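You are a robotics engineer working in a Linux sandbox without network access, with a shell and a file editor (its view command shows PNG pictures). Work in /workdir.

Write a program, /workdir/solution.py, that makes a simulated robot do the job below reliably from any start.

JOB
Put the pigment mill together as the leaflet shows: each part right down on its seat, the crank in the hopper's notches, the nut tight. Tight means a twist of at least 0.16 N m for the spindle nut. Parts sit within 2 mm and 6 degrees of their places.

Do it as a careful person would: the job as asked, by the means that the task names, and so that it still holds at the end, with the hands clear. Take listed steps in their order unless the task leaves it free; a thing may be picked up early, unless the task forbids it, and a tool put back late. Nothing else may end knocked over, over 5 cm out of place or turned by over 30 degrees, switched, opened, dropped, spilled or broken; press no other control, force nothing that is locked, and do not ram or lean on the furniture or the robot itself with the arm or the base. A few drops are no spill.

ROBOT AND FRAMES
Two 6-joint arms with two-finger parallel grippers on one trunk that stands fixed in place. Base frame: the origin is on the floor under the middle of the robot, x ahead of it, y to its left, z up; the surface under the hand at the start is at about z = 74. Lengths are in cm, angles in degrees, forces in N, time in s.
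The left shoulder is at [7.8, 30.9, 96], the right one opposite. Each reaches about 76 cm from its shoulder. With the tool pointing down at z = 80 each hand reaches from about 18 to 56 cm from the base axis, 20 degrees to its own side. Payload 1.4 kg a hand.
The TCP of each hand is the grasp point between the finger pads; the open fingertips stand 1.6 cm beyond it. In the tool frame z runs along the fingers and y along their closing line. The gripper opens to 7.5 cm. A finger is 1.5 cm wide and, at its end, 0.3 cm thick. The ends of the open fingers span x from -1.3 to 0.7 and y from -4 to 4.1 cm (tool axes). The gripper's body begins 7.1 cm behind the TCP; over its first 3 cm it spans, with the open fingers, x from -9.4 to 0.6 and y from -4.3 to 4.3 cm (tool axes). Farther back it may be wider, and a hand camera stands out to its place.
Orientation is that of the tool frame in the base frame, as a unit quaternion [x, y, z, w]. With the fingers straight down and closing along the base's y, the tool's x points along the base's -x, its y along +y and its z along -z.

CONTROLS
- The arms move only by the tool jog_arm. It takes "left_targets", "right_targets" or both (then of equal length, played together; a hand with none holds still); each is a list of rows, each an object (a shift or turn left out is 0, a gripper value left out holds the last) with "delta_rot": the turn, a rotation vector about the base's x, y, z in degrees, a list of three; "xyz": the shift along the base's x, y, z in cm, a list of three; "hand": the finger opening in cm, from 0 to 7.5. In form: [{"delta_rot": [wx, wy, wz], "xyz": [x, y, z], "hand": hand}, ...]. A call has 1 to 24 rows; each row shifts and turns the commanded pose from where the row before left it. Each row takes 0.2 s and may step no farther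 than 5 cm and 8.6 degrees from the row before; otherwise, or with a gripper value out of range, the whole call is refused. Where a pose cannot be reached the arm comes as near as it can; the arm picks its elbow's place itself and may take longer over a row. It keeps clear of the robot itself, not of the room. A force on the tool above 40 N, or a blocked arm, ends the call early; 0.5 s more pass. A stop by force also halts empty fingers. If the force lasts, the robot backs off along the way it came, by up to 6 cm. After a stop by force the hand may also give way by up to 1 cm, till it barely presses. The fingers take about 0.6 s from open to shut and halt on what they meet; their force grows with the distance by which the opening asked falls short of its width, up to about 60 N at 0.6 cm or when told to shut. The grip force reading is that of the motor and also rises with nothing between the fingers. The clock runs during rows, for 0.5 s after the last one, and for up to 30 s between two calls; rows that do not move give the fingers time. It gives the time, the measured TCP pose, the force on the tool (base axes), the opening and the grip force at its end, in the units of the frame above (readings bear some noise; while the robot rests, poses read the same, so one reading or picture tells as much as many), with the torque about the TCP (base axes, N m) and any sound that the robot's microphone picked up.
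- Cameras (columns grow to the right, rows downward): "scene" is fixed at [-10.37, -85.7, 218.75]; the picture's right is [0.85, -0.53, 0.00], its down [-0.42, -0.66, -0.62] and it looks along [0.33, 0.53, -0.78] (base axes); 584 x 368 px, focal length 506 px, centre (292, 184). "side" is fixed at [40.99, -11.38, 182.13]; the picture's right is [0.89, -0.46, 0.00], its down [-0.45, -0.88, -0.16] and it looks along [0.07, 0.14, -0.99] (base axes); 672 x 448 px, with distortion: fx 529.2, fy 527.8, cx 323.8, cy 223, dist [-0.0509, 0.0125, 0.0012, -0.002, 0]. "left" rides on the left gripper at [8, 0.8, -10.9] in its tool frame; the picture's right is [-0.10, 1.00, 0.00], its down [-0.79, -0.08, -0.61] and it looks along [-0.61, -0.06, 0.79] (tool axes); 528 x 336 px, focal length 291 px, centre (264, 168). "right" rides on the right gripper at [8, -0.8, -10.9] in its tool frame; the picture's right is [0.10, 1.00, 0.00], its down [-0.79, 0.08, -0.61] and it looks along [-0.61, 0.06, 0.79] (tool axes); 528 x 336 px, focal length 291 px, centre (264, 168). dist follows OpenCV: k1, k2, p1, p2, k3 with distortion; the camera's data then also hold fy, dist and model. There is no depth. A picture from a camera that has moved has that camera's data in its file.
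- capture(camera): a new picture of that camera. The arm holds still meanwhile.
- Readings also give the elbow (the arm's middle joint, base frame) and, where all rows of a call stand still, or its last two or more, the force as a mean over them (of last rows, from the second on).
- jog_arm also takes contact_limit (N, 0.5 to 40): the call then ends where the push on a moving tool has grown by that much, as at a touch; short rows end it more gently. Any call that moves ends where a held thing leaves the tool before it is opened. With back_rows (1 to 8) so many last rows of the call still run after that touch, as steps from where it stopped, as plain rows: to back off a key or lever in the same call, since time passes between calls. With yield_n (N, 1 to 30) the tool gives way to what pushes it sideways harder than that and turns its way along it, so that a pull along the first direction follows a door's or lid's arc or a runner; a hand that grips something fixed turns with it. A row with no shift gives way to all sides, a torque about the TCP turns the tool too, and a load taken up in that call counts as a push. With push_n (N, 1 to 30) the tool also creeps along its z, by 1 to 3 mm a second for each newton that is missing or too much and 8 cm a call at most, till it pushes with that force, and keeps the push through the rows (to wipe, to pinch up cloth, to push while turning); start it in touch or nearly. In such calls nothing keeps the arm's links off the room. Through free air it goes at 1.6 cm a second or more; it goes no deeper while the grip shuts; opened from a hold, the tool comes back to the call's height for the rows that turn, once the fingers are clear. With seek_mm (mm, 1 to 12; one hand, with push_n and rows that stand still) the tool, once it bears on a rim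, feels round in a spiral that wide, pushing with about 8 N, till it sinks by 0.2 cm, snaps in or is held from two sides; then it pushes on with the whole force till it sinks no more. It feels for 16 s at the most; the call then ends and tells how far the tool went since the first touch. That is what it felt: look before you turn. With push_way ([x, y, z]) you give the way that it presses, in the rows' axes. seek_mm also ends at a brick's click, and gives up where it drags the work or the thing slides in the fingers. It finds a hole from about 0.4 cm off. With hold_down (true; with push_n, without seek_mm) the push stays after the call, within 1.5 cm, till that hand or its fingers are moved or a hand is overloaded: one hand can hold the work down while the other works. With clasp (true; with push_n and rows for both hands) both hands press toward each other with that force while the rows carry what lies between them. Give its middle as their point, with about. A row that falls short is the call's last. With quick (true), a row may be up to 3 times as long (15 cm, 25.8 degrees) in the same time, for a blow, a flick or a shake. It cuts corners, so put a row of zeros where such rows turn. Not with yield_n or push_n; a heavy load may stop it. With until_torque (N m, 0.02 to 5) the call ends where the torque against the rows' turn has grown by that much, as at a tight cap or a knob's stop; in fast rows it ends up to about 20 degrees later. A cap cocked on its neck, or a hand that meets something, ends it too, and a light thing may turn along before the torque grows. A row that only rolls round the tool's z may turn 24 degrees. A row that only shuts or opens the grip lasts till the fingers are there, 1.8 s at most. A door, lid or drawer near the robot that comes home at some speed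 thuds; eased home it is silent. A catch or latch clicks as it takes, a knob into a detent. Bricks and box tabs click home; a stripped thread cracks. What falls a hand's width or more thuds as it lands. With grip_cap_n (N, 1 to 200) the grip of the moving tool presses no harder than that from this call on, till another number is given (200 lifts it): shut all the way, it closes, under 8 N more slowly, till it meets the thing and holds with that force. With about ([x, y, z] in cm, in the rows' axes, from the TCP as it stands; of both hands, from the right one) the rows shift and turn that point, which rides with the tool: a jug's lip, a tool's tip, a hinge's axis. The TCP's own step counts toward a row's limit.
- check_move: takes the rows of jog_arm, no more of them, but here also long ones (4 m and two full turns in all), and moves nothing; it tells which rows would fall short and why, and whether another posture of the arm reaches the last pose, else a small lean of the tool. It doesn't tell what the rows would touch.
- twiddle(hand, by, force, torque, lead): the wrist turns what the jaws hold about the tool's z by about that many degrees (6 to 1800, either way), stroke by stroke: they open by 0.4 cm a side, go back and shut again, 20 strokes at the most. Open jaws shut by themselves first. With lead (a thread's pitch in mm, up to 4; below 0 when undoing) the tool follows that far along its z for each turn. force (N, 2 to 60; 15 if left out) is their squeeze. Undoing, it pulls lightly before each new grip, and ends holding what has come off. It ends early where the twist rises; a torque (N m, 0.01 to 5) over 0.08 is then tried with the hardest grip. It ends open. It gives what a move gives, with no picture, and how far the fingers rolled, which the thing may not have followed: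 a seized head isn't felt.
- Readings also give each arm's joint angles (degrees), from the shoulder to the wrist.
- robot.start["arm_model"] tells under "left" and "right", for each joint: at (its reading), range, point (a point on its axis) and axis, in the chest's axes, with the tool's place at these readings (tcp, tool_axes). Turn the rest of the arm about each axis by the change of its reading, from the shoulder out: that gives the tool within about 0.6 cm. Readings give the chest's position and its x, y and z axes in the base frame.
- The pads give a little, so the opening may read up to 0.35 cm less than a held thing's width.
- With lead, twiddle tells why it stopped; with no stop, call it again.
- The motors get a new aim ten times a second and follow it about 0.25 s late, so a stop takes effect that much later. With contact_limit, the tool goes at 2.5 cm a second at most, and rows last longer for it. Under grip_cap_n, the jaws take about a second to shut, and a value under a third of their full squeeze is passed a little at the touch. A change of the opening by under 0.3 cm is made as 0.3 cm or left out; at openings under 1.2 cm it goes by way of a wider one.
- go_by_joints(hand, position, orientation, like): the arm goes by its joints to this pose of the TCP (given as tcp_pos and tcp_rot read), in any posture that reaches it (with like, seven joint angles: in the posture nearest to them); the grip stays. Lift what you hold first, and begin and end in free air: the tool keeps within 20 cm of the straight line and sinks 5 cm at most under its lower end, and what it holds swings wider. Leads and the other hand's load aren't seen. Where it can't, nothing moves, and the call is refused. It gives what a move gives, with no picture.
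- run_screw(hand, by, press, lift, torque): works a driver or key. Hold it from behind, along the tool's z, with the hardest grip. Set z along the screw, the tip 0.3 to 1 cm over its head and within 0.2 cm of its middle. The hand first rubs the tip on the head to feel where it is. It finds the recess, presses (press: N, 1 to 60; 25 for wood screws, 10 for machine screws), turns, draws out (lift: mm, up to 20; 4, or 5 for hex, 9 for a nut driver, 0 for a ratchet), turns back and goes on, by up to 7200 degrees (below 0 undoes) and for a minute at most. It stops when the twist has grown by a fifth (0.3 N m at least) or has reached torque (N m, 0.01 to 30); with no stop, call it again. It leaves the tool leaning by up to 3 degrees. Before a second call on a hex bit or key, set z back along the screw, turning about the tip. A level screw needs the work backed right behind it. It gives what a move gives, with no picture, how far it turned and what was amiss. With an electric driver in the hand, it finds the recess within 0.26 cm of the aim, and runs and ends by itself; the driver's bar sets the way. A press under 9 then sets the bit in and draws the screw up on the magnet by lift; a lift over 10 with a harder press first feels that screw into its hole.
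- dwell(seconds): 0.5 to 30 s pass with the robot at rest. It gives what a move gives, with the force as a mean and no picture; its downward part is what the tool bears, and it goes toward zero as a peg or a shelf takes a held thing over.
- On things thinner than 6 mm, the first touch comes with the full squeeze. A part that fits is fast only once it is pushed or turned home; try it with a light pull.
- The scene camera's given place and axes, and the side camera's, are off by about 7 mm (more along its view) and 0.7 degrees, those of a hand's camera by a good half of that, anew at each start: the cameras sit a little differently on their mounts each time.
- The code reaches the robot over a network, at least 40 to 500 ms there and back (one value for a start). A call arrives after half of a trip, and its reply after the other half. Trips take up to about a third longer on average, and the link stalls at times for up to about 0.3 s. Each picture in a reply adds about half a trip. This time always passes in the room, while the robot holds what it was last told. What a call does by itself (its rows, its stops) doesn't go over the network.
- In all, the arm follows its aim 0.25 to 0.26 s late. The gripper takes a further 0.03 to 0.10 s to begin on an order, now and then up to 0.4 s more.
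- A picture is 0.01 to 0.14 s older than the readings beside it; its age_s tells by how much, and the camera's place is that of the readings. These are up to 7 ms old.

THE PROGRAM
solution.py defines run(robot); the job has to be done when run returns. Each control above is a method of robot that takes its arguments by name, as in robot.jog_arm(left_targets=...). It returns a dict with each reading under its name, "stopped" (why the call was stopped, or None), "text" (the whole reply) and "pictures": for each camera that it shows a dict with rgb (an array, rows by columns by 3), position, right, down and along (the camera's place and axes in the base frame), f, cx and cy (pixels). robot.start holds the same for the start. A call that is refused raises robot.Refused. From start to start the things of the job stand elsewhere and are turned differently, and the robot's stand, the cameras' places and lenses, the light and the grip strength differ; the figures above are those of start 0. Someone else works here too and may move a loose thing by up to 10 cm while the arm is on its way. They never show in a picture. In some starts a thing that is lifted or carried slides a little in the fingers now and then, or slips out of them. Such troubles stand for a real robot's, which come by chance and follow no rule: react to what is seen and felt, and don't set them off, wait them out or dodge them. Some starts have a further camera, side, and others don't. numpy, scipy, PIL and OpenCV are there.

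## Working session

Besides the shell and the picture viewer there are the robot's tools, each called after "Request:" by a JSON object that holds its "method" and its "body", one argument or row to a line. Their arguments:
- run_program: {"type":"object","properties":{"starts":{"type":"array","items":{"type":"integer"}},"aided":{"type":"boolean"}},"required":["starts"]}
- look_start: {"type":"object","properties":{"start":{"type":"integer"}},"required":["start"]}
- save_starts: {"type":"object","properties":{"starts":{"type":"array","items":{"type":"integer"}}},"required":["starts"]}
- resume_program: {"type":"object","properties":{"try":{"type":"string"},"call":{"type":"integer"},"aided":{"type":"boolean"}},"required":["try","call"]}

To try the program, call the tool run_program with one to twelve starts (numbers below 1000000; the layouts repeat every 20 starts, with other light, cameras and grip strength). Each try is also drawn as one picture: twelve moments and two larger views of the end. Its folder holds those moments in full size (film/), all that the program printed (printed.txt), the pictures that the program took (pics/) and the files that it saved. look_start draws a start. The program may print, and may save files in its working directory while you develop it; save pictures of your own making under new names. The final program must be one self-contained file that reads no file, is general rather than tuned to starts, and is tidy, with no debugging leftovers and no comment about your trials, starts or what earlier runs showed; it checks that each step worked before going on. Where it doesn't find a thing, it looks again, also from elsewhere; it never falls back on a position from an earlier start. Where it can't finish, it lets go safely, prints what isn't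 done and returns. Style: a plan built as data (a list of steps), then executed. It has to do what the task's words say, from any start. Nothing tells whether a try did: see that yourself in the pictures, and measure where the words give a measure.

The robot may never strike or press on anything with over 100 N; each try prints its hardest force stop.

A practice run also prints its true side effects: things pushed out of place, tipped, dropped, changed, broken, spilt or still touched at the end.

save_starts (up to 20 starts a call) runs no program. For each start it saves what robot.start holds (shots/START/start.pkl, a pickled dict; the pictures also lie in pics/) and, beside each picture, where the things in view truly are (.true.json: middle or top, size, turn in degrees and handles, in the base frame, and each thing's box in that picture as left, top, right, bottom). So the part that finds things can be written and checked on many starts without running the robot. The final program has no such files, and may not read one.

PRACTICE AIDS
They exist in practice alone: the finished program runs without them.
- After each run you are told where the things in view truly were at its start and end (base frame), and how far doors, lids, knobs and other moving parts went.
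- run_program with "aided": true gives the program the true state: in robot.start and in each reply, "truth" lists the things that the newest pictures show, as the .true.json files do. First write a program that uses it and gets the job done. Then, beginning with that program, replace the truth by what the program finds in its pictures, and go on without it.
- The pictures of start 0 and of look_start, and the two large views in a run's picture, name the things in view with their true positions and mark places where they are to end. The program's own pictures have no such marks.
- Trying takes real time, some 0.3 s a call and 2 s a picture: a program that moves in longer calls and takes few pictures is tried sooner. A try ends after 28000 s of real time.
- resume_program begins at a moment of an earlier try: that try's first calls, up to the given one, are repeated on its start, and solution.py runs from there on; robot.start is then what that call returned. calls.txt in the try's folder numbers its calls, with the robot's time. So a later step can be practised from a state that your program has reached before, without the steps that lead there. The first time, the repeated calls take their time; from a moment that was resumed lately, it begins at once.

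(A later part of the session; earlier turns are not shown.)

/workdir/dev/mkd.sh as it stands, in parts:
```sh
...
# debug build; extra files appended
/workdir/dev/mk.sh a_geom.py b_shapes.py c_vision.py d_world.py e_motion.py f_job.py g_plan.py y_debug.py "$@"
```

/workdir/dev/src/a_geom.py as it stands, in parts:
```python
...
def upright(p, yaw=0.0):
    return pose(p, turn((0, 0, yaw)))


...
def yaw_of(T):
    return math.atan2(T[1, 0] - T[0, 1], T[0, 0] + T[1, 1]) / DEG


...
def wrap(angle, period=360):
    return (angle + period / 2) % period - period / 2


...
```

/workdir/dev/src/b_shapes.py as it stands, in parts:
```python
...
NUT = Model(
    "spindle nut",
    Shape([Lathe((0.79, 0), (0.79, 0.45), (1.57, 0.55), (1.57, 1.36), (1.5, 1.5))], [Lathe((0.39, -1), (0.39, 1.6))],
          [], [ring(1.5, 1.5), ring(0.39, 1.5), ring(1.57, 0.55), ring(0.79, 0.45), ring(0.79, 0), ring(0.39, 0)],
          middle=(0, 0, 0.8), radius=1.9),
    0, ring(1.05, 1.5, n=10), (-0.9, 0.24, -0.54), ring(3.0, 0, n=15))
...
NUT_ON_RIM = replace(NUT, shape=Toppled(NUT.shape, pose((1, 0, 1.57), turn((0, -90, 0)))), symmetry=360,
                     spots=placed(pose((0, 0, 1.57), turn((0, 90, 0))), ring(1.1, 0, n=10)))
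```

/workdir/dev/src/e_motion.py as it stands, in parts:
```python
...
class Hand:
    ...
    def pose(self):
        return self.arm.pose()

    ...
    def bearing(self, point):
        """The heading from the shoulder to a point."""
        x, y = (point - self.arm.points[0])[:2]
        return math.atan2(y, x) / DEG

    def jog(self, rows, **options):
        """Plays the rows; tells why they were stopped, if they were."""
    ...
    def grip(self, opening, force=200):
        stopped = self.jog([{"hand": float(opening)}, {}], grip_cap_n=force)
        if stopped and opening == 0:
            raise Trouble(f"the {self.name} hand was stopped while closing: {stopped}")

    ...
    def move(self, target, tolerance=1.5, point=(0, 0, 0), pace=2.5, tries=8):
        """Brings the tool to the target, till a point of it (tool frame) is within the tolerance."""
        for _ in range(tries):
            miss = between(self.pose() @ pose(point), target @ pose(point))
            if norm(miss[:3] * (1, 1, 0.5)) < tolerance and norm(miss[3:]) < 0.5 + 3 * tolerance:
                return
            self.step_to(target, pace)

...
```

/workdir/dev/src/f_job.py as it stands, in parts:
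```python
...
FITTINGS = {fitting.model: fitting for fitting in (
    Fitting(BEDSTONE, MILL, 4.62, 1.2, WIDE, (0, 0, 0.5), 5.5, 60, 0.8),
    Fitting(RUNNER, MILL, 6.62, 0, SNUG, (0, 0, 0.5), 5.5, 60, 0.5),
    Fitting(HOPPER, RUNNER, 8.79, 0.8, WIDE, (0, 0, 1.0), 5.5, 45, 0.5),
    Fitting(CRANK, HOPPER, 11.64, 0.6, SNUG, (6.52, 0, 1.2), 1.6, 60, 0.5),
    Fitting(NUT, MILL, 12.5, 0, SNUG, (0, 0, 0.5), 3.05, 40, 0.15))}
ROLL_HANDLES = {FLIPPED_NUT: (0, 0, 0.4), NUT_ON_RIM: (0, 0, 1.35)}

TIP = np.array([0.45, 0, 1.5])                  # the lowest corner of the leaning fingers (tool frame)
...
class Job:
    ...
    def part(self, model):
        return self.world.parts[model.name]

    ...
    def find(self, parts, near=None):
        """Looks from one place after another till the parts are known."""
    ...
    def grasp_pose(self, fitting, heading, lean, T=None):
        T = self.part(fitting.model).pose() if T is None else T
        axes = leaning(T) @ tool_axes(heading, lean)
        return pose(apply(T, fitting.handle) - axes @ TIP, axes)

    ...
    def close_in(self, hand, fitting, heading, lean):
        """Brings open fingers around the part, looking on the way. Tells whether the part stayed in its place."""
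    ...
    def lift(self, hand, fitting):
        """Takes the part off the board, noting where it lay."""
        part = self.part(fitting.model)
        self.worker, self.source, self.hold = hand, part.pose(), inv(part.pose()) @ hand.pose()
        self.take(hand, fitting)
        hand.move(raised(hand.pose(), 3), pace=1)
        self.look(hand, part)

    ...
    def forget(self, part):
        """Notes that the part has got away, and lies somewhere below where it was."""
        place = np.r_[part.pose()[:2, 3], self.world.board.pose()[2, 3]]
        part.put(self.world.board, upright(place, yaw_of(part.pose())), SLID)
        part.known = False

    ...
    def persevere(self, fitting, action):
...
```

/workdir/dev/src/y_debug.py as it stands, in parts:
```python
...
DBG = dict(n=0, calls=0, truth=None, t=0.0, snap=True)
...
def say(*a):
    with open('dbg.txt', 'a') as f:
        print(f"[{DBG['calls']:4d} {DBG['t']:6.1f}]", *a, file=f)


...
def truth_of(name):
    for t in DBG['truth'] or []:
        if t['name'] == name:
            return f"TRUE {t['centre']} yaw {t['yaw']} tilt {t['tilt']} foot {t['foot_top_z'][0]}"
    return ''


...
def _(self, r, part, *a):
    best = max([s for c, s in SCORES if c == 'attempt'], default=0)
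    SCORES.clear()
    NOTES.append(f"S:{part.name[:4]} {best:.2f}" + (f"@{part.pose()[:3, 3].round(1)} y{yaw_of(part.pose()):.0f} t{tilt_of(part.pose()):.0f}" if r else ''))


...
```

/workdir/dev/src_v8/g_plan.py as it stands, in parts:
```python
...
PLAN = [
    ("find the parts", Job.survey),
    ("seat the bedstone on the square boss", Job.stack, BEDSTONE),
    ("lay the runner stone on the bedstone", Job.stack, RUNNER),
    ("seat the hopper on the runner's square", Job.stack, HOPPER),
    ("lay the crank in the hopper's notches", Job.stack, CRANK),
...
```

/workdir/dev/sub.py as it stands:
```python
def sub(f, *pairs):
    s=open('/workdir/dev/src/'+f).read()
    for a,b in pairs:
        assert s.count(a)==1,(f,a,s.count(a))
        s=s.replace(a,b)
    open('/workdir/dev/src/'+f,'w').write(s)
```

```bash
cd /workdir/runs; d=$(ls -d 0*| tail -1); echo $d; grep -E "DROP|FOUND|ROLL|APPROACHED|S:spin|no roll|STOPPED|PRINT|SOUND" $d/dbg.txt | cut -c1-230
```

```text
030_start121
[ 335  345.6] DROPPED TRUE [52.3, -19.1, 76.0] yaw 162.0 tilt 0 foot 75.3
[ 340  354.7] 5 right find mill 0.72 beds 0.53 runn 0.70 copp 0.71 cran 0.74 S:spin 0.74@[ 53.8 -17.8  74.8] y-111 t0
[ 361  377.3] APPROACHED [ 53.65 -17.71  74.72] TRUE [52.3, -19.1, 76.0] yaw 162.0 tilt 0 foot 75.3
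[ 397  417.6] DROPPED TRUE [52.2, -18.7, 76.0] yaw -72.0 tilt 180 foot 75.3
[ 402  427.2] 15 right find mill 0.71 beds 0.61 runn 0.68 copp 0.67 cran 0.72 S:spin 0.57
[ 406  434.4] 16 right find mill 0.71 beds 0.62 runn 0.69 copp 0.71 cran 0.72 S:spin 0.62@[ 53.5 -17.6  74.8] y133 t0
[ 406  434.4] PLANROLL right 14.57977456496127 [ 51.79 -19.69  78.19] 1 TRUE [52.2, -18.7, 76.0] yaw -72.0 tilt 180 foot 75.3
[ 442  479.7] ROLLED TRUE [52.0, -18.9, 76.9] yaw 169.0 tilt 90 foot 74.9 TRUE [54.4, -2.5, 88.9] yaw -99.0 tilt 0 foot 86.9
[ 447  487.9] 22 right find mill 0.73 beds 0.65 runn 0.71 copp 0.72 cran 0.75 S:spin 0.64@[ 53.3 -17.5  74.8] y-98 t0
[ 447  487.9] PLANROLL right 82.29856601486915 [ 51.79 -19.69  79.16] 2 TRUE [52.0, -18.9, 76.9] yaw 169.0 tilt 90 foot 74.9
[ 495  544.9] ROLLED TRUE [52.4, -18.8, 76.0] yaw 2.0 tilt 180 foot 75.3 TRUE [54.4, -2.5, 88.9] yaw -99.0 tilt 0 foot 86.9
[ 500  553.3] 28 right find mill 0.71 beds 0.65 runn 0.68 copp 0.68 cran 0.74 S:spin 0.62@[ 52.8 -18.   74.9] y81 t0
[ 501  553.3] 29 left watch mill 0.66 beds 0.57 runn 0.65 copp 0.64 cran 0.67 spin 0.16! S:spin 0.61@[ 52.9 -17.1  74.9] y81 t0
[ 525  581.5] APPROACHED [ 53.05 -17.82  74.33] TRUE [52.4, -18.8, 76.0] yaw 2.0 tilt 180 foot 75.3
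[ 566  626.5] DROPPED TRUE [48.4, -32.2, 76.0] yaw 85.0 tilt 0 foot 75.3
[ 571  635.0] 38 right find mill 0.71 beds 0.60 runn 0.70 copp 0.68 cran 0.72 S:spin 0.72@[ 49.2 -31.5  75. ] y-39 t0
[ 590  656.1] APPROACHED [ 49.1  -31.52  74.98] TRUE [48.4, -32.2, 76.0] yaw 85.0 tilt 0 foot 75.3
[ 625  694.8] DROPPED TRUE [43.5, -26.8, 74.7] yaw -15.0 tilt 180 foot 74.0
[ 630  703.9] 48 right find mill 0.70 beds 0.61 runn 0.66 copp 0.63 cran 0.68 S:spin 0.00
[ 634  708.1] 49 right find mill 0.68 beds 0.66 runn 0.64 copp 0.64 cran 0.66 S:spin 0.00
[ 638  713.1] 50 right find mill 0.71 beds 0.56 runn 0.69 copp 0.68 cran 0.72 S:spin 0.64@[ 43.8 -26.2  73.8] y-140 t0
[ 638  713.1] PLANROLL right 5.685959073948055 [ 51.19 -30.19  78.48] 1 TRUE [43.5, -26.8, 74.7] yaw -15.0 tilt 180 foot 74.0
[ 674  760.3] ROLLED TRUE [51.3, -29.0, 76.9] yaw 170.0 tilt 90 foot 75.1 TRUE [54.4, -2.5, 88.9] yaw -99.0 tilt 0 foot 86.9
[ 679  768.1] 56 right find mill 0.71 beds 0.62 runn 0.70 copp 0.72 cran 0.74 S:spin 0.54
[ 683  775.0] 57 right find mill 0.68 beds 0.61 runn 0.63 copp 0.61 cran 0.60 S:spin 0.59@[ 51.8 -28.3  75.1] y-97 t0
[ 683  775.0] PLANROLL right 83.04086121866618 [ 51.19 -30.19  79.41] 2 TRUE [51.3, -29.0, 76.9] yaw 170.0 tilt 90 foot 75.1
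[ 717  822.2] ROLLED TRUE [52.9, -29.0, 76.0] yaw 58.0 tilt 180 foot 75.3 TRUE [54.4, -2.5, 88.9] yaw -99.0 tilt 0 foot 86.9
[ 722  830.2] 63 right find mill 0.73 beds 0.56 runn 0.71 copp 0.70 cran 0.72 S:spin 0.61@[ 53.1 -28.6  75.1] y79 t0
[ 722  830.2] PLANROLL right 1.7216327676709113 [ 51.19 -30.19  78.46] 1 TRUE [52.9, -29.0, 76.0] yaw 58.0 tilt 180 foot 75.3
[ 739  852.8] PRINT Trouble with the spindle nut: the spindle nut is not in the right hand.
[ 746  861.0] 68 right find mill 0.73 beds 0.61 runn 0.71 copp 0.72 cran 0.75 S:spin 0.59@[ 54.5 -29.3  75.1] y80 t0
[ 746  861.0] PLANROLL right 0.7848817569598907 [ 51.19 -30.19  78.45] 1 TRUE [54.4, -29.8, 76.0] yaw 67.0 tilt 180 foot 75.3
[ 770  888.7]    STOPPED stopped in row 4 (right hand): the held thing left the tool; the commanded pose is now the
[ 770  888.7] PRINT Trouble with the spindle nut: the right hand was stopped: stopped in row 4 (right hand): the held thing left the tool; the commanded pose is now the measured one.
[ 776  895.3] 74 right find mill 0.71 beds 0.57 runn 0.69 copp 0.70 cran 0.73 S:spin 0.63@[ 56.1 -29.7  75.1] y82 t0
[ 776  895.3] PLANROLL right 0.3682162851949897 [ 51.19 -30.19  78.44] 1 TRUE [56.1, -30.1, 76.0] yaw 73.0 tilt 180 foot 75.3
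[ 814  941.5] ROLLED TRUE [53.0, -28.9, 76.9] yaw -13.0 tilt 90 foot 74.7 TRUE [54.4, -2.5, 88.9] yaw -99.0 tilt 0 foot 86.9
[ 819  949.4] 80 right find mill 0.72 beds 0.57 runn 0.72 copp 0.71 cran 0.74 S:spin 0.57
[ 823  956.4] 81 right find mill 0.71 beds 0.71 runn 0.67 copp 0.66 cran 0.73 S:spin 0.64
[ 827  963.9] 82 right find mill 0.77 beds 0.57 runn 0.71 copp 0.69 cran 0.70 S:spin 0.65@[ 53.  -28.2  75.1] y-103 t0
[ 827  963.9] PLANROLL right 77.36078957151898 [ 51.19 -30.19  79.39] 2 TRUE [53.0, -28.9, 76.9] yaw -13.0 tilt 90 foot 74.7
[ 847  991.6]    STOPPED stopped in row 3 (right hand): the held thing left the tool; the commanded pose is now the
[ 847  991.6] PRINT Trouble with the spindle nut: the right hand was stopped: stopped in row 3 (right hand): the held thing left the tool; the commanded pose is now the measured one.
[ 854 1001.3] 87 right find mill 0.70 beds 0.58 runn 0.69 copp 0.67 cran 0.70 S:spin 0.58
[ 858 1008.2] 88 right find mill 0.70 beds 0.58 runn 0.55 S:spin 0.64@[ 53.5 -28.3  75.1] y-101 t0
[ 858 1008.2] PLANROLL right 78.91613103159216 [ 51.19 -30.19  79.41] 2 TRUE [53.5, -28.9, 76.9] yaw -11.0 tilt 90 foot 75.3
[ 897 1058.7] ROLLED TRUE [52.6, -28.3, 76.0] yaw 84.0 tilt 180 foot 75.3 TRUE [54.4, -2.5, 88.9] yaw -99.0 tilt 0 foot 86.9
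[ 902 1067.0] 94 right find mill 0.73 beds 0.60 runn 0.71 copp 0.71 cran 0.75 S:spin 0.60@[ 52.3 -27.9  75.1] y80 t0
[ 902 1067.0] PLANROLL right 2.5540840950594657 [ 51.19 -30.19  78.46] 1 TRUE [52.6, -28.3, 76.0] yaw 84.0 tilt 180 foot 75.3
[ 940 1113.5] ROLLED TRUE [51.9, -29.1, 76.8] yaw -14.0 tilt 90 foot 74.9 TRUE [54.4, -2.5, 88.9] yaw -99.0 tilt 0 foot 86.9
[ 945 1121.4] 100 right find mill 0.71 beds 0.59 runn 0.69 copp 0.70 cran 0.74 S:spin 0.57
[ 949 1129.0] 101 right find mill 0.70 beds 0.69 runn 0.67 copp 0.68 cran 0.75 S:spin 0.63@[ 51.6 -28.5  75.1] y-101 t0
[ 949 1129.0] PLANROLL right 78.76716425814584 [ 51.19 -30.19  79.42] 2 TRUE [51.9, -29.1, 76.8] yaw -14.0 tilt 90 foot 74.9
[ 983 1173.6] ROLLED TRUE [52.5, -28.4, 76.0] yaw -176.0 tilt 180 foot 75.3 TRUE [54.4, -2.5, 88.9] yaw -99.0 tilt 0 foot 86.9
[ 988 1181.8] 107 right find mill 0.73 beds 0.58 runn 0.72 copp 0.71 cran 0.75 S:spin 0.60@[ 52.2 -28.   75.1] y81 t0
[ 988 1181.8] PLANROLL right 2.408869266350706 [ 51.19 -30.19  78.47] 1 TRUE [52.5, -28.4, 76.0] yaw -176.0 tilt 180 foot 75.3
[1021 1223.1] ROLLED TRUE [52.5, -29.4, 76.9] yaw 170.0 tilt 90 foot 74.9 TRUE [54.4, -2.5, 88.9] yaw -99.0 tilt 0 foot 86.9
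[1026 1230.9] 113 right find mill 0.71 beds 0.59 runn 0.69 copp 0.67 cran 0.70 S:spin 0.54
[1030 1238.0] 114 right find mill 0.68 beds 0.66 runn 0.69 copp 0.69 cran 0.75 S:spin 0.61
[1034 1245.7] 115 right find mill 0.76 beds 0.46 runn 0.69 copp 0.68 cran 0.70 S:spin 0.63
[1038 1253.5] 116 left find mill 0.70 beds 0.67 runn 0.66 copp 0.69 cran 0.69 S:spin 0.00
[1042 1258.5] 117 right find mill 0.76 beds 0.66 runn 0.76 copp 0.76 cran 0.73 S:spin 0.69@[ 52.3 -28.8  75.1] y-100 t0
[1042 1258.5] PLANROLL right 80.33124994133709 [ 51.19 -30.19  79.44] 2 TRUE [52.5, -29.4, 76.9] yaw 170.0 tilt 90 foot 74.9
[1082 1311.5] ROLLED TRUE [52.4, -28.6, 76.0] yaw -85.0 tilt 180 foot 75.3 TRUE [54.4, -2.5, 88.9] yaw -99.0 tilt 0 foot 86.9
[1087 1319.7] 123 right find mill 0.73 beds 0.57 runn 0.72 copp 0.71 cran 0.74 S:spin 0.60@[ 52.  -28.3  75.1] y82 t0
[1087 1319.7] PLANROLL right 2.0768767504722803 [ 51.19 -30.19  78.5 ] 1 TRUE [52.4, -28.6, 76.0] yaw -85.0 tilt 180 foot 75.3
[1123 1363.5] ROLLED TRUE [53.0, -29.1, 76.8] yaw 170.0 tilt 90 foot 74.9 TRUE [54.4, -2.5, 88.9] yaw -99.0 tilt 0 foot 86.9
[1128 1371.3] 129 right find mill 0.71 beds 0.62 runn 0.67 copp 0.70 cran 0.72 S:spin 0.62@[ 51.7 -28.8  75.1] y92 t0
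[1128 1371.3] PLANROLL right -88.38780038260325 [ 51.19 -30.19  79.44] 2 TRUE [53.0, -29.1, 76.8] yaw 170.0 tilt 90 foot 74.9
[1129 1371.3] 130 left watch mill 0.67 beds 0.57 runn 0.64 copp 0.63 cran 0.63 spin 0.24! S:spin 0.68@[ 52.6 -28.6  75.1] y-103 t0
[1135 1384.4] ROLLED TRUE [53.0, -29.1, 76.8] yaw 170.0 tilt 90 foot 74.9 TRUE [54.4, -2.5, 88.9] yaw -99.0 tilt 0 foot 86.9
[1135 1384.4] PLANROLL right 78.92501031298565 [ 51.19 -30.19  79.45] 2 TRUE [53.0, -29.1, 76.8] yaw 170.0 tilt 90 foot 74.9
[1171 1432.0] ROLLED TRUE [52.6, -29.3, 76.0] yaw -27.0 tilt 180 foot 75.3 TRUE [54.4, -2.5, 88.9] yaw -99.0 tilt 0 foot 86.9
[1176 1440.1] 137 right find mill 0.72 beds 0.61 runn 0.70 copp 0.70 cran 0.72 S:spin 0.61@[ 52.1 -29.   75.1] y80 t0
[1176 1440.1] PLANROLL right 1.2446905161183963 [ 51.19 -30.19  78.49] 1 TRUE [52.6, -29.3, 76.0] yaw -27.0 tilt 180 foot 75.3
[1211 1482.0] ROLLED TRUE [52.7, -28.9, 76.8] yaw 170.0 tilt 90 foot 74.6 TRUE [54.4, -2.5, 88.9] yaw -99.0 tilt 0 foot 86.9
[1211 1482.0] PRINT Trouble with the spindle nut: the spindle nut does not stay where it is seen.
[1216 1490.0] 143 right find mill 0.71 beds 0.63 runn 0.70 copp 0.71 cran 0.74 S:spin 0.55
[1220 1496.5] 144 right find mill 0.70 beds 0.69 runn 0.65 copp 0.64 cran 0.73 S:spin 0.63@[ 52.3 -28.4  75.1] y-97 t0
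[1220 1496.5] PLANROLL right 82.74523690683588 [ 51.19 -30.19  79.44] 2 TRUE [52.7, -28.9, 76.8] yaw 170.0 tilt 90 foot 74.6
[1256 1544.3] ROLLED TRUE [52.8, -29.0, 76.0] yaw 36.0 tilt 180 foot 75.3 TRUE [54.4, -2.5, 88.9] yaw -99.0 tilt 0 foot 86.9
[1261 1552.6] 150 right find mill 0.73 beds 0.62 runn 0.72 copp 0.71 cran 0.75 S:spin 0.56@[ 52.2 -28.8  75.1] y77 t0
[1261 1552.6] PLANROLL right 1.5266762213692573 [ 51.19 -30.19  78.5 ] 1 TRUE [52.8, -29.0, 76.0] yaw 36.0 tilt 180 foot 75.3
[1296 1594.6] ROLLED TRUE [53.4, -29.0, 76.8] yaw -10.0 tilt 90 foot 74.9 TRUE [54.4, -2.5, 88.9] yaw -99.0 tilt 0 foot 86.9
[1301 1602.4] 156 right find mill 0.73 beds 0.61 runn 0.69 copp 0.69 cran 0.72 S:spin 0.55
[1305 1609.4] 157 right find mill 0.70 beds 0.69 runn 0.69 copp 0.68 cran 0.73 S:spin 0.67@[ 53.  -28.5  75.1] y-97 t0
[1305 1609.4] PLANROLL right 83.43083877421748 [ 51.19 -30.19  79.45] 2 TRUE [53.4, -29.0, 76.8] yaw -10.0 tilt 90 foot 74.9
[1343 1658.8] ROLLED TRUE [52.6, -28.6, 76.0] yaw 95.0 tilt 180 foot 75.3 TRUE [54.4, -2.5, 88.9] yaw -99.0 tilt 0 foot 86.9
[1348 1667.1] 163 right find mill 0.73 beds 0.59 runn 0.73 copp 0.72 cran 0.77 S:spin 0.58@[ 52.  -28.4  75.1] y81 t0
[1348 1667.1] PLANROLL right 2.010696842111088 [ 51.19 -30.19  78.5 ] 1 TRUE [52.6, -28.6, 76.0] yaw 95.0 tilt 180 foot 75.3
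[1386 1712.6] ROLLED TRUE [52.6, -29.1, 76.9] yaw -10.0 tilt 90 foot 75.2 TRUE [54.4, -2.5, 88.9] yaw -99.0 tilt 0 foot 86.9
[1391 1720.6] 169 right find mill 0.71 beds 0.60 runn 0.68 copp 0.69 cran 0.71 S:spin 0.58@[ 52.  -28.6  75.1] y-99 t0
[1391 1720.6] PLANROLL right 80.94725030027882 [ 51.19 -30.19  79.45] 2 TRUE [52.6, -29.1, 76.9] yaw -10.0 tilt 90 foot 75.2
[1426 1767.8] ROLLED TRUE [52.6, -29.1, 76.0] yaw -175.0 tilt 180 foot 75.3 TRUE [54.4, -2.5, 88.9] yaw -99.0 tilt 0 foot 86.9
[1431 1775.9] 175 right find mill 0.72 beds 0.60 runn 0.72 copp 0.71 cran 0.73 S:spin 0.56@[ 51.5 -28.9  75.1] y79 t0
[1432 1775.9] 176 left watch mill 0.68 beds 0.60 runn 0.65 copp 0.64 cran 0.66 spin 0.24! S:spin 0.58@[ 52.  -29.1  75.1] y79 t0
[1438 1787.7] PLANROLL right 1.4735705739796572 [ 51.19 -30.19  78.51] 1 TRUE [52.6, -29.1, 76.0] yaw -175.0 tilt 180 foot 75.3
[1473 1826.3] ROLLED TRUE [53.2, -29.3, 76.8] yaw -8.0 tilt 90 foot 74.9 TRUE [54.4, -2.5, 88.9] yaw -99.0 tilt 0 foot 86.9
[1478 1834.2] 183 right find mill 0.71 beds 0.62 runn 0.69 copp 0.70 cran 0.72 S:spin 0.57
[1482 1841.2] 184 right find mill 0.70 beds 0.67 runn 0.68 copp 0.66 cran 0.71 S:spin 0.62@[ 52.6 -28.8  75.1] y-96 t0
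[1482 1841.2] PLANROLL right 83.64393379331636 [ 51.19 -30.19  79.47] 2 TRUE [53.2, -29.3, 76.8] yaw -8.0 tilt 90 foot 74.9
[1516 1887.2] ROLLED TRUE [52.7, -29.0, 76.0] yaw -116.0 tilt 180 foot 75.3 TRUE [54.4, -2.5, 88.9] yaw -99.0 tilt 0 foot 86.9
[1521 1895.2] 190 right find mill 0.72 beds 0.61 runn 0.71 copp 0.72 cran 0.74 S:spin 0.57@[ 51.6 -28.8  75.1] y80 t0
[1522 1895.2] 191 left watch mill 0.67 beds 0.59 runn 0.64 copp 0.63 cran 0.65 spin 0.19! S:spin 0.52@[ 51.9 -28.2  74.9] y80 t1
[1547 1923.9] APPROACHED [ 51.99 -28.74  74.71] TRUE [52.7, -29.0, 76.0] yaw -116.0 tilt 180 foot 75.3
```

```bash
cd /workdir/runs/030_start121; sed -n '/ 402 /,/ 566 /p' dbg.txt | cut -c1-200; python3 - <<'E'
from PIL import Image
import glob
fs=[glob.glob(f'v{n:03d}*')[0] for n in (16,18,19,28,30,31)]
W,H=Image.open(fs[0]).size
im=Image.new('RGB',(W*2,H*3))
for i,f in enumerate(fs): im.paste(Image.open(f),(i//3*W,i%3*H))
im=im.resize((1600,int(1600*H*3/W/2)))
im.save('/tmp/m.png')
E
```

```text
[ 402  427.2] 15 right find mill 0.71 beds 0.61 runn 0.68 copp 0.67 cran 0.72 S:spin 0.57
[ 406  434.4] 16 right find mill 0.71 beds 0.62 runn 0.69 copp 0.71 cran 0.72 S:spin 0.62@[ 53.5 -17.6  74.8] y133 t0
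[ 406  434.4] PLANROLL right 14.57977456496127 [ 51.79 -19.69  78.19] 1 TRUE [52.2, -18.7, 76.0] yaw -72.0 tilt 180 foot 75.3
[ 407  434.4] 17 left watch mill 0.68 beds 0.59 runn 0.67 copp 0.65 cran 0.67 spin 0.54
[ 413  444.7] 18 right approach mill 0.66 beds 0.64 runn 0.57 Y:spin 133 spin 0.43/0.51
[ 419  450.6] 19 right approach mill 0.63 beds 0.40 runn 0.48 spin 0.49
[ 422  453.5] 20 right approach mill 0.58 beds 0.47 spin 0.48/0.54
[ 428  460.9] 21 right lift mill 0.60 beds 0.56 runn 0.53 spin 0.45/0.51
[ 439  476.0]     sink 0.87 behind 0.35 [ -3.11 -16.33] [-0.2 -1.1  4. ]
[ 442  479.7] ROLLED TRUE [52.0, -18.9, 76.9] yaw 169.0 tilt 90 foot 74.9 TRUE [54.4, -2.5, 88.9] yaw -99.0 tilt 0 foot 86.9
[ 447  487.9] 22 right find mill 0.73 beds 0.65 runn 0.71 copp 0.72 cran 0.75 S:spin 0.64@[ 53.3 -17.5  74.8] y-98 t0
[ 447  487.9] PLANROLL right 82.29856601486915 [ 51.79 -19.69  79.16] 2 TRUE [52.0, -18.9, 76.9] yaw 169.0 tilt 90 foot 74.9
[ 448  487.9] 23 left watch mill 0.66 beds 0.55 runn 0.66 copp 0.65 cran 0.67 spin 0.61
[ 454  499.1] 24 right approach mill 0.64 beds 0.48 runn 0.62 Y:spin -98 spin 0.32/0.49
[ 461  505.7] 25 right approach mill 0.59 beds 0.46 runn 0.59 copp 0.56 cran 0.50 spin 0.46
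[ 469  512.3] 26 right approach mill 0.63 beds 0.50 runn 0.61 copp 0.56 cran 0.34? spin 0.39/0.54
[ 477  521.2] 27 right lift mill 0.58/0.66 beds 0.25? runn 0.65 copp 0.71 cran 0.70 spin 0.47
[ 492  541.0]     sink -0.19 behind 0.29 [ -2.44 -15.72] [-4.6 -0.9  5.5]
[ 495  544.9] ROLLED TRUE [52.4, -18.8, 76.0] yaw 2.0 tilt 180 foot 75.3 TRUE [54.4, -2.5, 88.9] yaw -99.0 tilt 0 foot 86.9
[ 500  553.3] 28 right find mill 0.71 beds 0.65 runn 0.68 copp 0.68 cran 0.74 S:spin 0.62@[ 52.8 -18.   74.9] y81 t0
[ 500  553.3] PLAN spindle nut right [21.11 40.   10.  ] TRUE [52.4, -18.8, 76.0] yaw 2.0 tilt 180 foot 75.3
[ 501  553.3] 29 left watch mill 0.66 beds 0.57 runn 0.65 copp 0.64 cran 0.67 spin 0.16! S:spin 0.61@[ 52.9 -17.1  74.9] y81 t0
[ 507  565.5] 30 right approach mill 0.66 beds 0.45 runn 0.54 Y:spin 81 spin 0.19/0.56
[ 514  571.7] 31 right approach mill 0.59 beds 0.54 spin 0.52
[ 517  574.3] 32 right approach mill 0.60 beds 0.17? spin 0.53
[ 525  581.5] APPROACHED [ 53.05 -17.82  74.33] TRUE [52.4, -18.8, 76.0] yaw 2.0 tilt 180 foot 75.3
[ 529  584.4] 33 left watch mill 0.68 beds 0.57 runn 0.67 copp 0.66 cran 0.68 spin 0.54
[ 534  589.0] 34 right approach mill 0.62 beds 0.59 runn 0.53 Y:spin 81 spin 0.55
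[ 540  595.4] 35 right approach mill 0.59 beds 0.51 runn 0.54 spin 0.42
[ 546  600.8] 36 right approach mill 0.57 beds 0.46 runn 0.45 spin 0.50
[ 557  611.2] 37 right lift mill 0.59 beds 0.54 runn 0.51 spin 0.49
[ 566  626.5] DROPPED TRUE [48.4, -32.2, 76.0] yaw 85.0 tilt 0 foot 75.3
```

View /tmp/m.png

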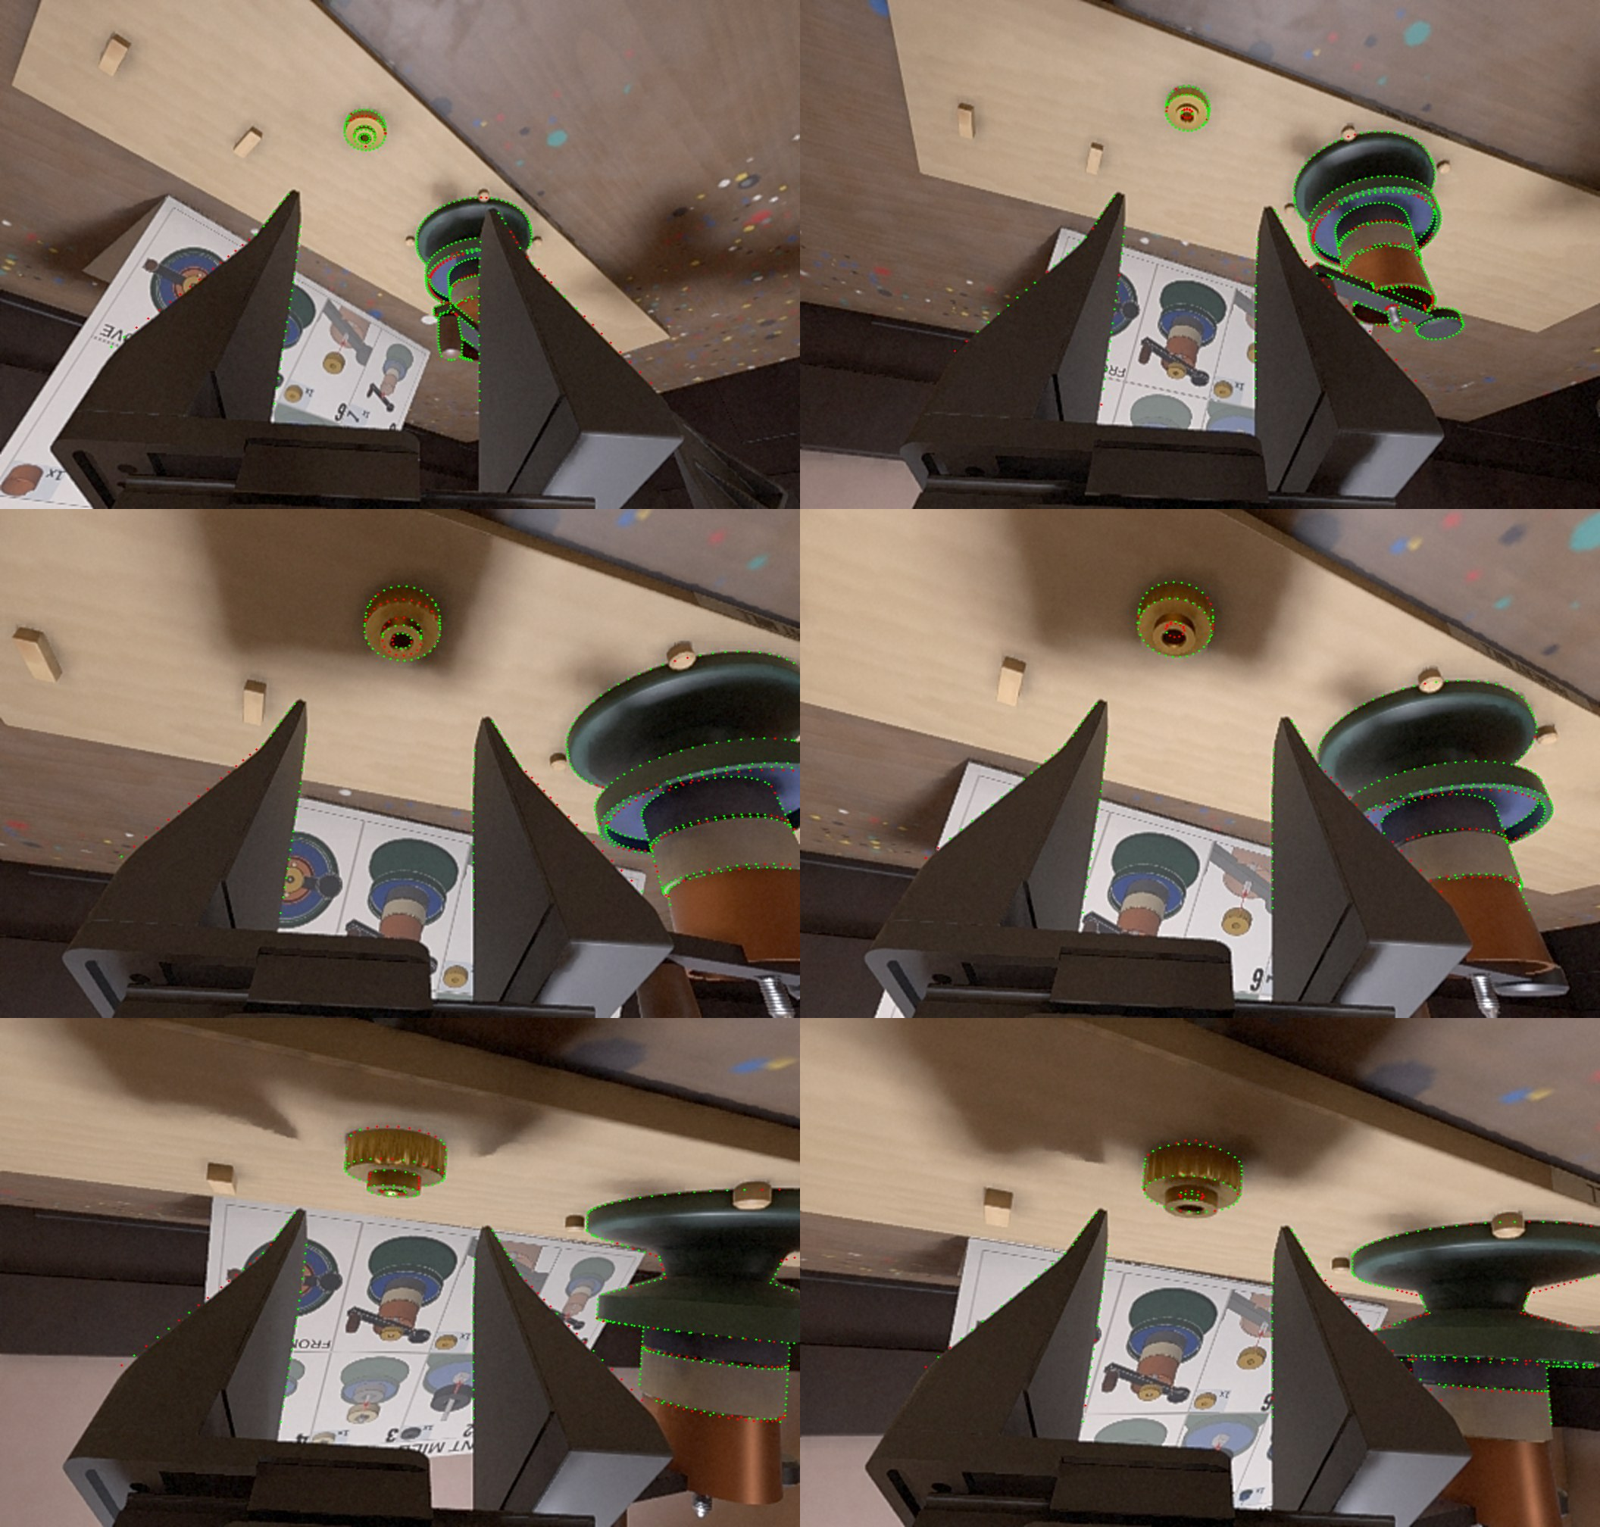

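```bash
cd /workdir/runs/030_start121; ls pics | wc -l; ls pics | head -5;  ls pics | tail -3; cat pics/$(ls pics | head -1); grep -c capture calls.txt; cat /workdir/dev/replay.py /workdir/dev/lg.py; ls ../023_start121/pics | wc -l;  grep -c capture ../023_start121/calls.txt
```

```text
392
1005_right.json
1005_right.png
1009_right.json
1009_right.png
1010_left.json
980_right.png
986_right.json
986_right.png
{"position": [32.22, -30.62, 104.41], "right": [-0.1966, 0.9778, -0.0722], "down": [0.543, 0.1698, 0.8224], "along": [0.8164, 0.1224, -0.5644], "f": 290.7, "cx": 264.0, "cy": 168.0, "age_s": 0.041}271
"""replay.py RUN... : replays a logged run through its own solution.py, and saves the world after each look."""
import sys, os, pickle, glob, importlib.util, tempfile, numpy as np
from PIL import Image
def pics(s, r):
    r = dict(r); P = {}
    for c, v in r.get('pictures', {}).items():
        s.file = s.files.pop(0); assert s.file.endswith(c + '.png'), (s.file, c)
        P[c] = dict(v, rgb=np.array(Image.open(s.file).convert('RGB')))
    r['pictures'] = P
    return r
class Done(BaseException): pass
class Fake:
    class Refused(Exception): pass
    def __init__(s, d):
        s.d = d; s.start, s.L = pickle.load(open(d + '/log.pkl', 'rb')); s.i = 0
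        s.files = sorted([f for f in glob.glob(d + '/pics/*.png') if '/000_' not in f], key=lambda f: int(f.split('/')[-1].split('_')[0]))
    def __getattr__(s, name):
        def call(**kw):
            if s.i >= len(s.L): raise Done
            n, k, r = s.L[s.i]; s.i += 1
            assert n == name, (s.i, n, name)
            return pics(s, r)
        return call
def main(d):
    os.chdir(tempfile.mkdtemp())
    spec = importlib.util.spec_from_file_location('sol', d + '/solution.py'); m = importlib.util.module_from_spec(spec); sys.modules['sol'] = m; spec.loader.exec_module(m)
    m.DBG['snap'] = False
    robot = Fake(d); out = []
    @m.after(m.Job, 'look')
    def _(job, r, hand, *a, **k):
        w = job.world
        out.append(dict(n=m.DBG['n'] - 1, call=robot.i, file=robot.file, hand=hand.name, tag=sys._getframe(2).f_code.co_name + '/' + sys._getframe(3).f_code.co_name + '/' + sys._getframe(4).f_code.co_name, doubt=w.doubt.copy(), board=w.board.local.copy(), truth=m.DBG['truth'],
                        meta=robot.L[robot.i - 1][2]['pictures'][hand.name],
                        arms=[(a.errors.copy(), a.camera.local.copy(), a.angles.copy(), a.reported.copy(), a.opening) for a in w.arms],
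                        parts={n: (p.local.copy(), p.known, w.members.index(p.parent) if p.parent else None) for n, p in w.parts.items()}))
        if w.parts['spindle nut'].parent is w.parts['mill base']: raise Done
    try: m.plain_run(m.Spy(robot))
    except Done: pass
    pickle.dump(out, open(d + '/looks.pkl', 'wb')); print(d, len(out), robot.i, len(robot.L))
if __name__ == '__main__':
    for r in sys.argv[1:]:
        for d in sorted(glob.glob('/workdir/runs/' + r)):
            try: main(d)
            except AssertionError as e: print(d, 'diverged', e)
import sys,pickle,glob,numpy as np
def log(run):
    d=glob.glob(f'/workdir/runs/{run}')[0]
    return pickle.load(open(d+'/log.pkl','rb'))
def tr(r,name):
    for t in r.get('truth') or []:
        if t['name']==name: return t
def kind(n,kw):
    if n!='jog_arm': return n
    rows=kw.get('left_targets') or kw.get('right_targets')
    h='L' if 'left_targets' in kw else 'R'
    if 'hand' in rows[0]: return f"{h} grip {rows[0]['hand']}"
    rot=sum(np.array(r.get('delta_rot',[0,0,0])) for r in rows); x=sum(np.array(r.get('xyz',[0,0,0])) for r in rows)
    return f"{h} move {np.round(x,2)} rz {rot[2]:.0f}"
if __name__=='__main__':
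  for s in sys.argv[2:]:
    st,L=log(f'{sys.argv[1]}_start{s}'); last=None; print('start',s)
    for i,(n,kw,r) in enumerate(L):
        c,nu=tr(r,'crank'),tr(r,'spindle nut')
        if c and nu and nu['foot_top_z'][0]<88.6 and nu['foot_top_z'][0]>87:
            if last is not None and abs(c['yaw']-last)>=3: print('  ',i+1,kind(n,kw),'crank',last,'->',c['yaw'],'tilt',c['tilt'],'nut',nu['foot_top_z'][0],nu['yaw'],r.get('stopped') and 'STOP')
            last=c['yaw']
424
208
```

```bash
cd /workdir/dev; cat > src/z_topple.py <<'E'

DUMP = []
plain_look = Job.look


def look(job, hand, loose=None, turned=None, wanted=()):
    w = job.world
    plain_picture = hand.picture

    def picture():
        pic = plain_picture()
        DUMP.append(dict(hand=hand.name, tag=sys._getframe(4).f_code.co_name, rgb=pic.rgb.astype(np.uint8), f=pic.f, centre=pic.centre, turned=turned and turned.name,
                         doubt=w.doubt.copy(), board=w.board.local.copy(), truth=DBG['truth'],
                         arms=[(a.errors.copy(), a.camera.local.copy(), a.angles.copy(), a.reported.copy(), a.opening) for a in w.arms],
                         parts={n: (p.local.copy(), p.known, w.members.index(p.parent) if p.parent else None, p.models.index(p.model)) for n, p in w.parts.items()}))
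        return pic
    hand.picture = picture
    try:
        return plain_look(job, hand, loose, turned, wanted)
    finally:
        del hand.picture


Job.look = look


def topple(job):
    nut, fitting, hand = job.part(NUT), FITTINGS[NUT], job.hands[1]

    def flip(spot, last):
        job.find([nut], nut.pose()[:3, 3])
        f = fitting if nut.model is NUT else replace(fitting, model=nut.model, handle=ROLL_HANDLES[nut.model])
        heading = hand.bearing(nut.pose()[:3, 3])
        if nut.model is NUT_ON_RIM:
            heading += wrap(yaw_of(nut.pose()) - heading, 180)
        if job.close_in(hand, f, heading, 50):
            job.lift(hand, f)
            for h, l, z in ((0, 15, 12), (-105, 0, 6), (-105, last, 3.5)):
                hand.move(job.grasp_pose(fitting, h, l, upright((*spot, 75.3 + z))), 0.4, TIP)
            hand.grip(6)
            hand.jog([{}] * 4)
            say('DROPPED', truth_of(NUT.name))
            job.forget(nut)

    for spot, last in (((51, -31), -60), ((51, -33), -62), ((51, -31), -58), ((44, -30), -60), ((51, -31), -60)):
        job.persevere(fitting, lambda: flip(spot, last))


PLAN[:] = [PLAN[0], ('topple', topple)]
dbg_run = run


def run(robot):
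    try:
        dbg_run(robot)
    finally:
        pickle.dump((dict(robot.start), DUMP), open('dump.pkl', 'wb'))
E
python3 - <<'E'
from sub import sub
sub('f_job.py',("FLIPPED_NUT: (0, 0, 0.4), NUT_ON_RIM: (0, 0, 1.35)","FLIPPED_NUT: (0, 0, 0.2), NUT_ON_RIM: (0, 0, 0.9)"))
sub('y_debug.py',("""f"@{part.pose()[:3, 3].round(1)} y""","""f" M{part.models.index(part.model)}@{part.pose()[:3, 3].round(1)} y"""))
E
./mkd.sh z_topple.py
```

```text
1919 solution.py
```

Request:
{"method": "run_program", "body": {
  "starts": [73,74,75,76,77,78,79,80],
  "aided": true
}}

```text
start 73: the program ran to its end; ended at 336 s after 212 calls; force stops 0; side effects: none; picture: runs/031_start73/film.png
truly, at the start (base frame, cm): bedstone middle [52.0, 15.0, 76.3], turned -70.0 degrees; runner stone middle [52.0, -18.5, 76.8], turned -55.0 degrees; copper hopper middle [52.8, 25.5, 77.0], turned -30.0 degrees; crank middle [59.8, -29.0, 78.1], turned -90.0 degrees; spindle nut middle [51.4, -29.0, 76.0], turned -90.0 degrees; mill base middle [54.4, -2.0, 82.3], turned -90.0 degrees; kit board middle [57.8, -2.0, 75.0], turned -90.0 degrees
truly, at the end (base frame, cm): bedstone middle [52.0, 15.0, 76.3], turned -70.0 degrees; runner stone middle [52.0, -18.5, 76.8], turned -55.0 degrees; copper hopper middle [52.8, 25.5, 77.0], turned -30.0 degrees; crank middle [59.8, -29.0, 78.1], turned -90.0 degrees; spindle nut middle [51.2, -33.3, 76.0], turned 11.0 degrees; mill base middle [54.4, -2.0, 82.3], turned -90.0 degrees; kit board middle [57.8, -2.0, 75.0], turned -90.0 degrees
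The mill is put together.

start 74: the program ran to its end; ended at 257 s after 187 calls; force stops 0; side effects: none; picture: runs/031_start74/film.png
truly, at the start (base frame, cm): bedstone middle [52.0, 15.0, 76.3], turned -70.0 degrees; runner stone middle [52.0, -18.5, 76.8], turned -55.0 degrees; copper hopper middle [52.8, 25.5, 77.0], turned -30.0 degrees; crank middle [59.8, -29.0, 78.1], turned -90.0 degrees; spindle nut middle [51.4, -29.0, 76.0], turned -90.0 degrees
truly, at the end (base frame, cm): bedstone middle [52.0, 15.0, 76.3], turned -70.0 degrees; runner stone middle [52.0, -18.5, 76.8], turned -55.0 degrees; copper hopper middle [52.8, 25.5, 77.0], turned -30.0 degrees; crank middle [59.8, -29.0, 78.1], turned -90.0 degrees; spindle nut middle [51.1, -32.3, 76.0], turned -90.0 degrees; mill base middle [54.4, -2.0, 82.3], turned -90.0 degrees; kit board middle [57.8, -2.0, 75.0], turned -90.0 degrees
The mill is put together.

start 75: the program ran to its end; ended at 323 s after 238 calls; force stops 1, the hardest at 40 N; side effects: none; picture: runs/031_start75/film.png
truly, at the start (base frame, cm): bedstone middle [52.0, 15.0, 76.3], turned -70.0 degrees; runner stone middle [52.0, -18.5, 76.8], turned -55.0 degrees; copper hopper middle [52.8, 25.5, 77.0], turned -30.0 degrees; crank middle [59.8, -29.0, 78.1], turned -90.0 degrees; spindle nut middle [51.4, -29.0, 76.0], turned -90.0 degrees
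truly, at the end (base frame, cm): bedstone middle [52.0, 15.0, 76.3], turned -70.0 degrees; runner stone middle [52.0, -18.5, 76.8], turned -55.0 degrees; copper hopper middle [52.8, 25.5, 77.0], turned -30.0 degrees; crank middle [59.8, -29.0, 78.1], turned -90.0 degrees; spindle nut middle [50.2, -34.3, 76.0], turned 173.0 degrees; mill base middle [54.4, -2.0, 82.3], turned -90.0 degrees; kit board middle [57.8, -2.0, 75.0], turned -90.0 degrees
Trouble with the spindle nut: the right hand was stopped: stopped in row 3 (right hand): the force on the tool passed its limit at 40 N (the readings are from after the stop); the commanded pose is now the measured one.
The mill is put together.

start 76: the program ran to its end; ended at 371 s after 273 calls; force stops 2, the hardest at 40 N; side effects: none; picture: runs/031_start76/film.png
truly, at the start (base frame, cm): bedstone middle [52.0, 15.0, 76.3], turned -70.0 degrees; runner stone middle [52.0, -18.5, 76.8], turned -55.0 degrees; copper hopper middle [52.8, 25.5, 77.0], turned -30.0 degrees; crank middle [59.8, -29.0, 78.1], turned -90.0 degrees; spindle nut middle [51.4, -29.0, 76.0], turned -90.0 degrees
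truly, at the end (base frame, cm): bedstone middle [52.0, 15.0, 76.3], turned -70.0 degrees; runner stone middle [52.0, -18.5, 76.8], turned -55.0 degrees; copper hopper middle [52.8, 25.5, 77.0], turned -30.0 degrees; crank middle [59.8, -29.0, 78.1], turned -90.0 degrees; spindle nut middle [48.3, -33.9, 76.0], turned 80.0 degrees; mill base middle [54.4, -2.0, 82.3], turned -90.0 degrees; kit board middle [57.8, -2.0, 75.0], turned -90.0 degrees
Trouble with the spindle nut: the right hand was stopped: stopped in row 11 (right hand): the force on the tool passed its limit at 40 N (the readings are from after the stop); the commanded pose is now the measured one.
Trouble with the spindle nut: the right hand was stopped: stopped in row 11 (right hand): the force on the tool passed its limit at 40 N (the readings are from after the stop); the commanded pose is now the measured one.
The mill is put together.

start 77: the program ran to its end; ended at 286 s after 215 calls; force stops 0; side effects: none; picture: runs/031_start77/film.png
truly, at the start (base frame, cm): bedstone middle [52.0, 15.0, 76.3], turned -70.0 degrees; runner stone middle [52.0, -18.5, 76.8], turned -55.0 degrees; copper hopper middle [52.8, 25.5, 77.0], turned -30.0 degrees; crank middle [59.8, -29.0, 78.1], turned -90.0 degrees; spindle nut middle [51.4, -29.0, 76.0], turned -90.0 degrees
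truly, at the end (base frame, cm): bedstone middle [52.0, 15.0, 76.3], turned -70.0 degrees; runner stone middle [52.0, -18.5, 76.8], turned -55.0 degrees; copper hopper middle [52.8, 25.5, 77.0], turned -30.0 degrees; crank middle [59.8, -29.0, 78.1], turned -90.0 degrees; spindle nut middle [49.8, -32.6, 76.0], turned 176.0 degrees; mill base middle [54.4, -2.0, 82.3], turned -90.0 degrees; kit board middle [57.8, -2.0, 75.0], turned -90.0 degrees
The mill is put together.

start 78: the program ran to its end; ended at 532 s after 403 calls; force stops 4, the hardest at 51 N; side effects: none; picture: runs/031_start78/film.png
truly, at the start (base frame, cm): bedstone middle [52.0, 15.0, 76.3], turned -70.0 degrees; runner stone middle [52.0, -18.5, 76.8], turned -55.0 degrees; copper hopper middle [52.8, 25.5, 77.0], turned -30.0 degrees; crank middle [59.8, -29.0, 78.1], turned -90.0 degrees; spindle nut middle [51.4, -29.0, 76.0], turned -90.0 degrees
truly, at the end (base frame, cm): bedstone middle [52.0, 15.0, 76.3], turned -70.0 degrees; runner stone middle [52.0, -18.5, 76.8], turned -55.0 degrees; copper hopper middle [52.8, 25.5, 77.0], turned -30.0 degrees; crank middle [59.8, -29.0, 78.1], turned -90.0 degrees; spindle nut middle [49.9, -33.6, 76.0], turned 2.0 degrees; mill base middle [54.4, -2.0, 82.3], turned -90.0 degrees; kit board middle [57.8, -2.0, 75.0], turned -90.0 degrees
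Trouble with the spindle nut: the right hand was stopped: stopped in row 1 (right hand): the force on the tool passed its limit at 42 N (the readings are from after the stop); the commanded pose is now the measured one.
Trouble with the spindle nut: the right hand was stopped: stopped in row 1 (right hand): the force on the tool passed its limit at 48 N (the readings are from after the stop); the commanded pose is now the measured one.
Trouble with the spindle nut: cannot find the spindle nut.
Trouble with the spindle nut: the right hand was stopped: stopped in row 1 (right hand): the force on the tool passed its limit at 51 N (the readings are from after the stop); the commanded pose is now the measured one.
Trouble with the spindle nut: the right hand was stopped: stopped in row 2 (right hand): the force on the tool passed its limit at 43 N (the readings are from after the stop); the commanded pose is now the measured one.
The mill is put together.

start 79: the program ran to its end; ended at 425 s after 251 calls; force stops 0; side effects: none; picture: runs/031_start79/film.png
truly, at the start (base frame, cm): bedstone middle [52.0, 15.0, 76.3], turned -70.0 degrees; runner stone middle [52.0, -18.5, 76.8], turned -55.0 degrees; copper hopper middle [52.8, 25.5, 77.0], turned -30.0 degrees; crank middle [59.8, -29.0, 78.1], turned -90.0 degrees; spindle nut middle [51.4, -29.0, 76.0], turned -90.0 degrees
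truly, at the end (base frame, cm): bedstone middle [52.0, 15.0, 76.3], turned -70.0 degrees; runner stone middle [52.0, -18.5, 76.8], turned -55.0 degrees; copper hopper middle [52.8, 25.5, 77.0], turned -30.0 degrees; crank middle [59.8, -29.0, 78.1], turned -90.0 degrees; spindle nut middle [53.3, -28.6, 76.0], turned -108.0 degrees; mill base middle [54.4, -2.0, 82.3], turned -90.0 degrees; kit board middle [57.8, -2.0, 75.0], turned -90.0 degrees
Trouble with the spindle nut: the right hand was stopped: stopped in row 4 (right hand): the held thing left the tool; the commanded pose is now the measured one.
The mill is put together.

start 80: the program ran to its end; ended at 354 s after 247 calls; force stops 0; side effects: none; picture: runs/031_start80/film.png
truly, at the start (base frame, cm): bedstone middle [52.0, 15.0, 76.3], turned -70.0 degrees; runner stone middle [52.0, -18.5, 76.8], turned -55.0 degrees; copper hopper middle [52.8, 25.5, 77.0], turned -30.0 degrees; crank middle [59.8, -29.0, 78.1], turned -90.0 degrees; spindle nut middle [51.4, -29.0, 76.0], turned -90.0 degrees
truly, at the end (base frame, cm): bedstone middle [52.0, 15.0, 76.3], turned -70.0 degrees; runner stone middle [52.0, -18.5, 76.8], turned -55.0 degrees; copper hopper middle [52.8, 25.5, 77.0], turned -30.0 degrees; crank middle [59.8, -29.0, 78.1], turned -90.0 degrees; spindle nut middle [49.9, -33.2, 76.0], turned 156.0 degrees; mill base middle [54.4, -2.0, 82.3], turned -90.0 degrees; kit board middle [57.8, -2.0, 75.0], turned -90.0 degrees
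The mill is put together.
```

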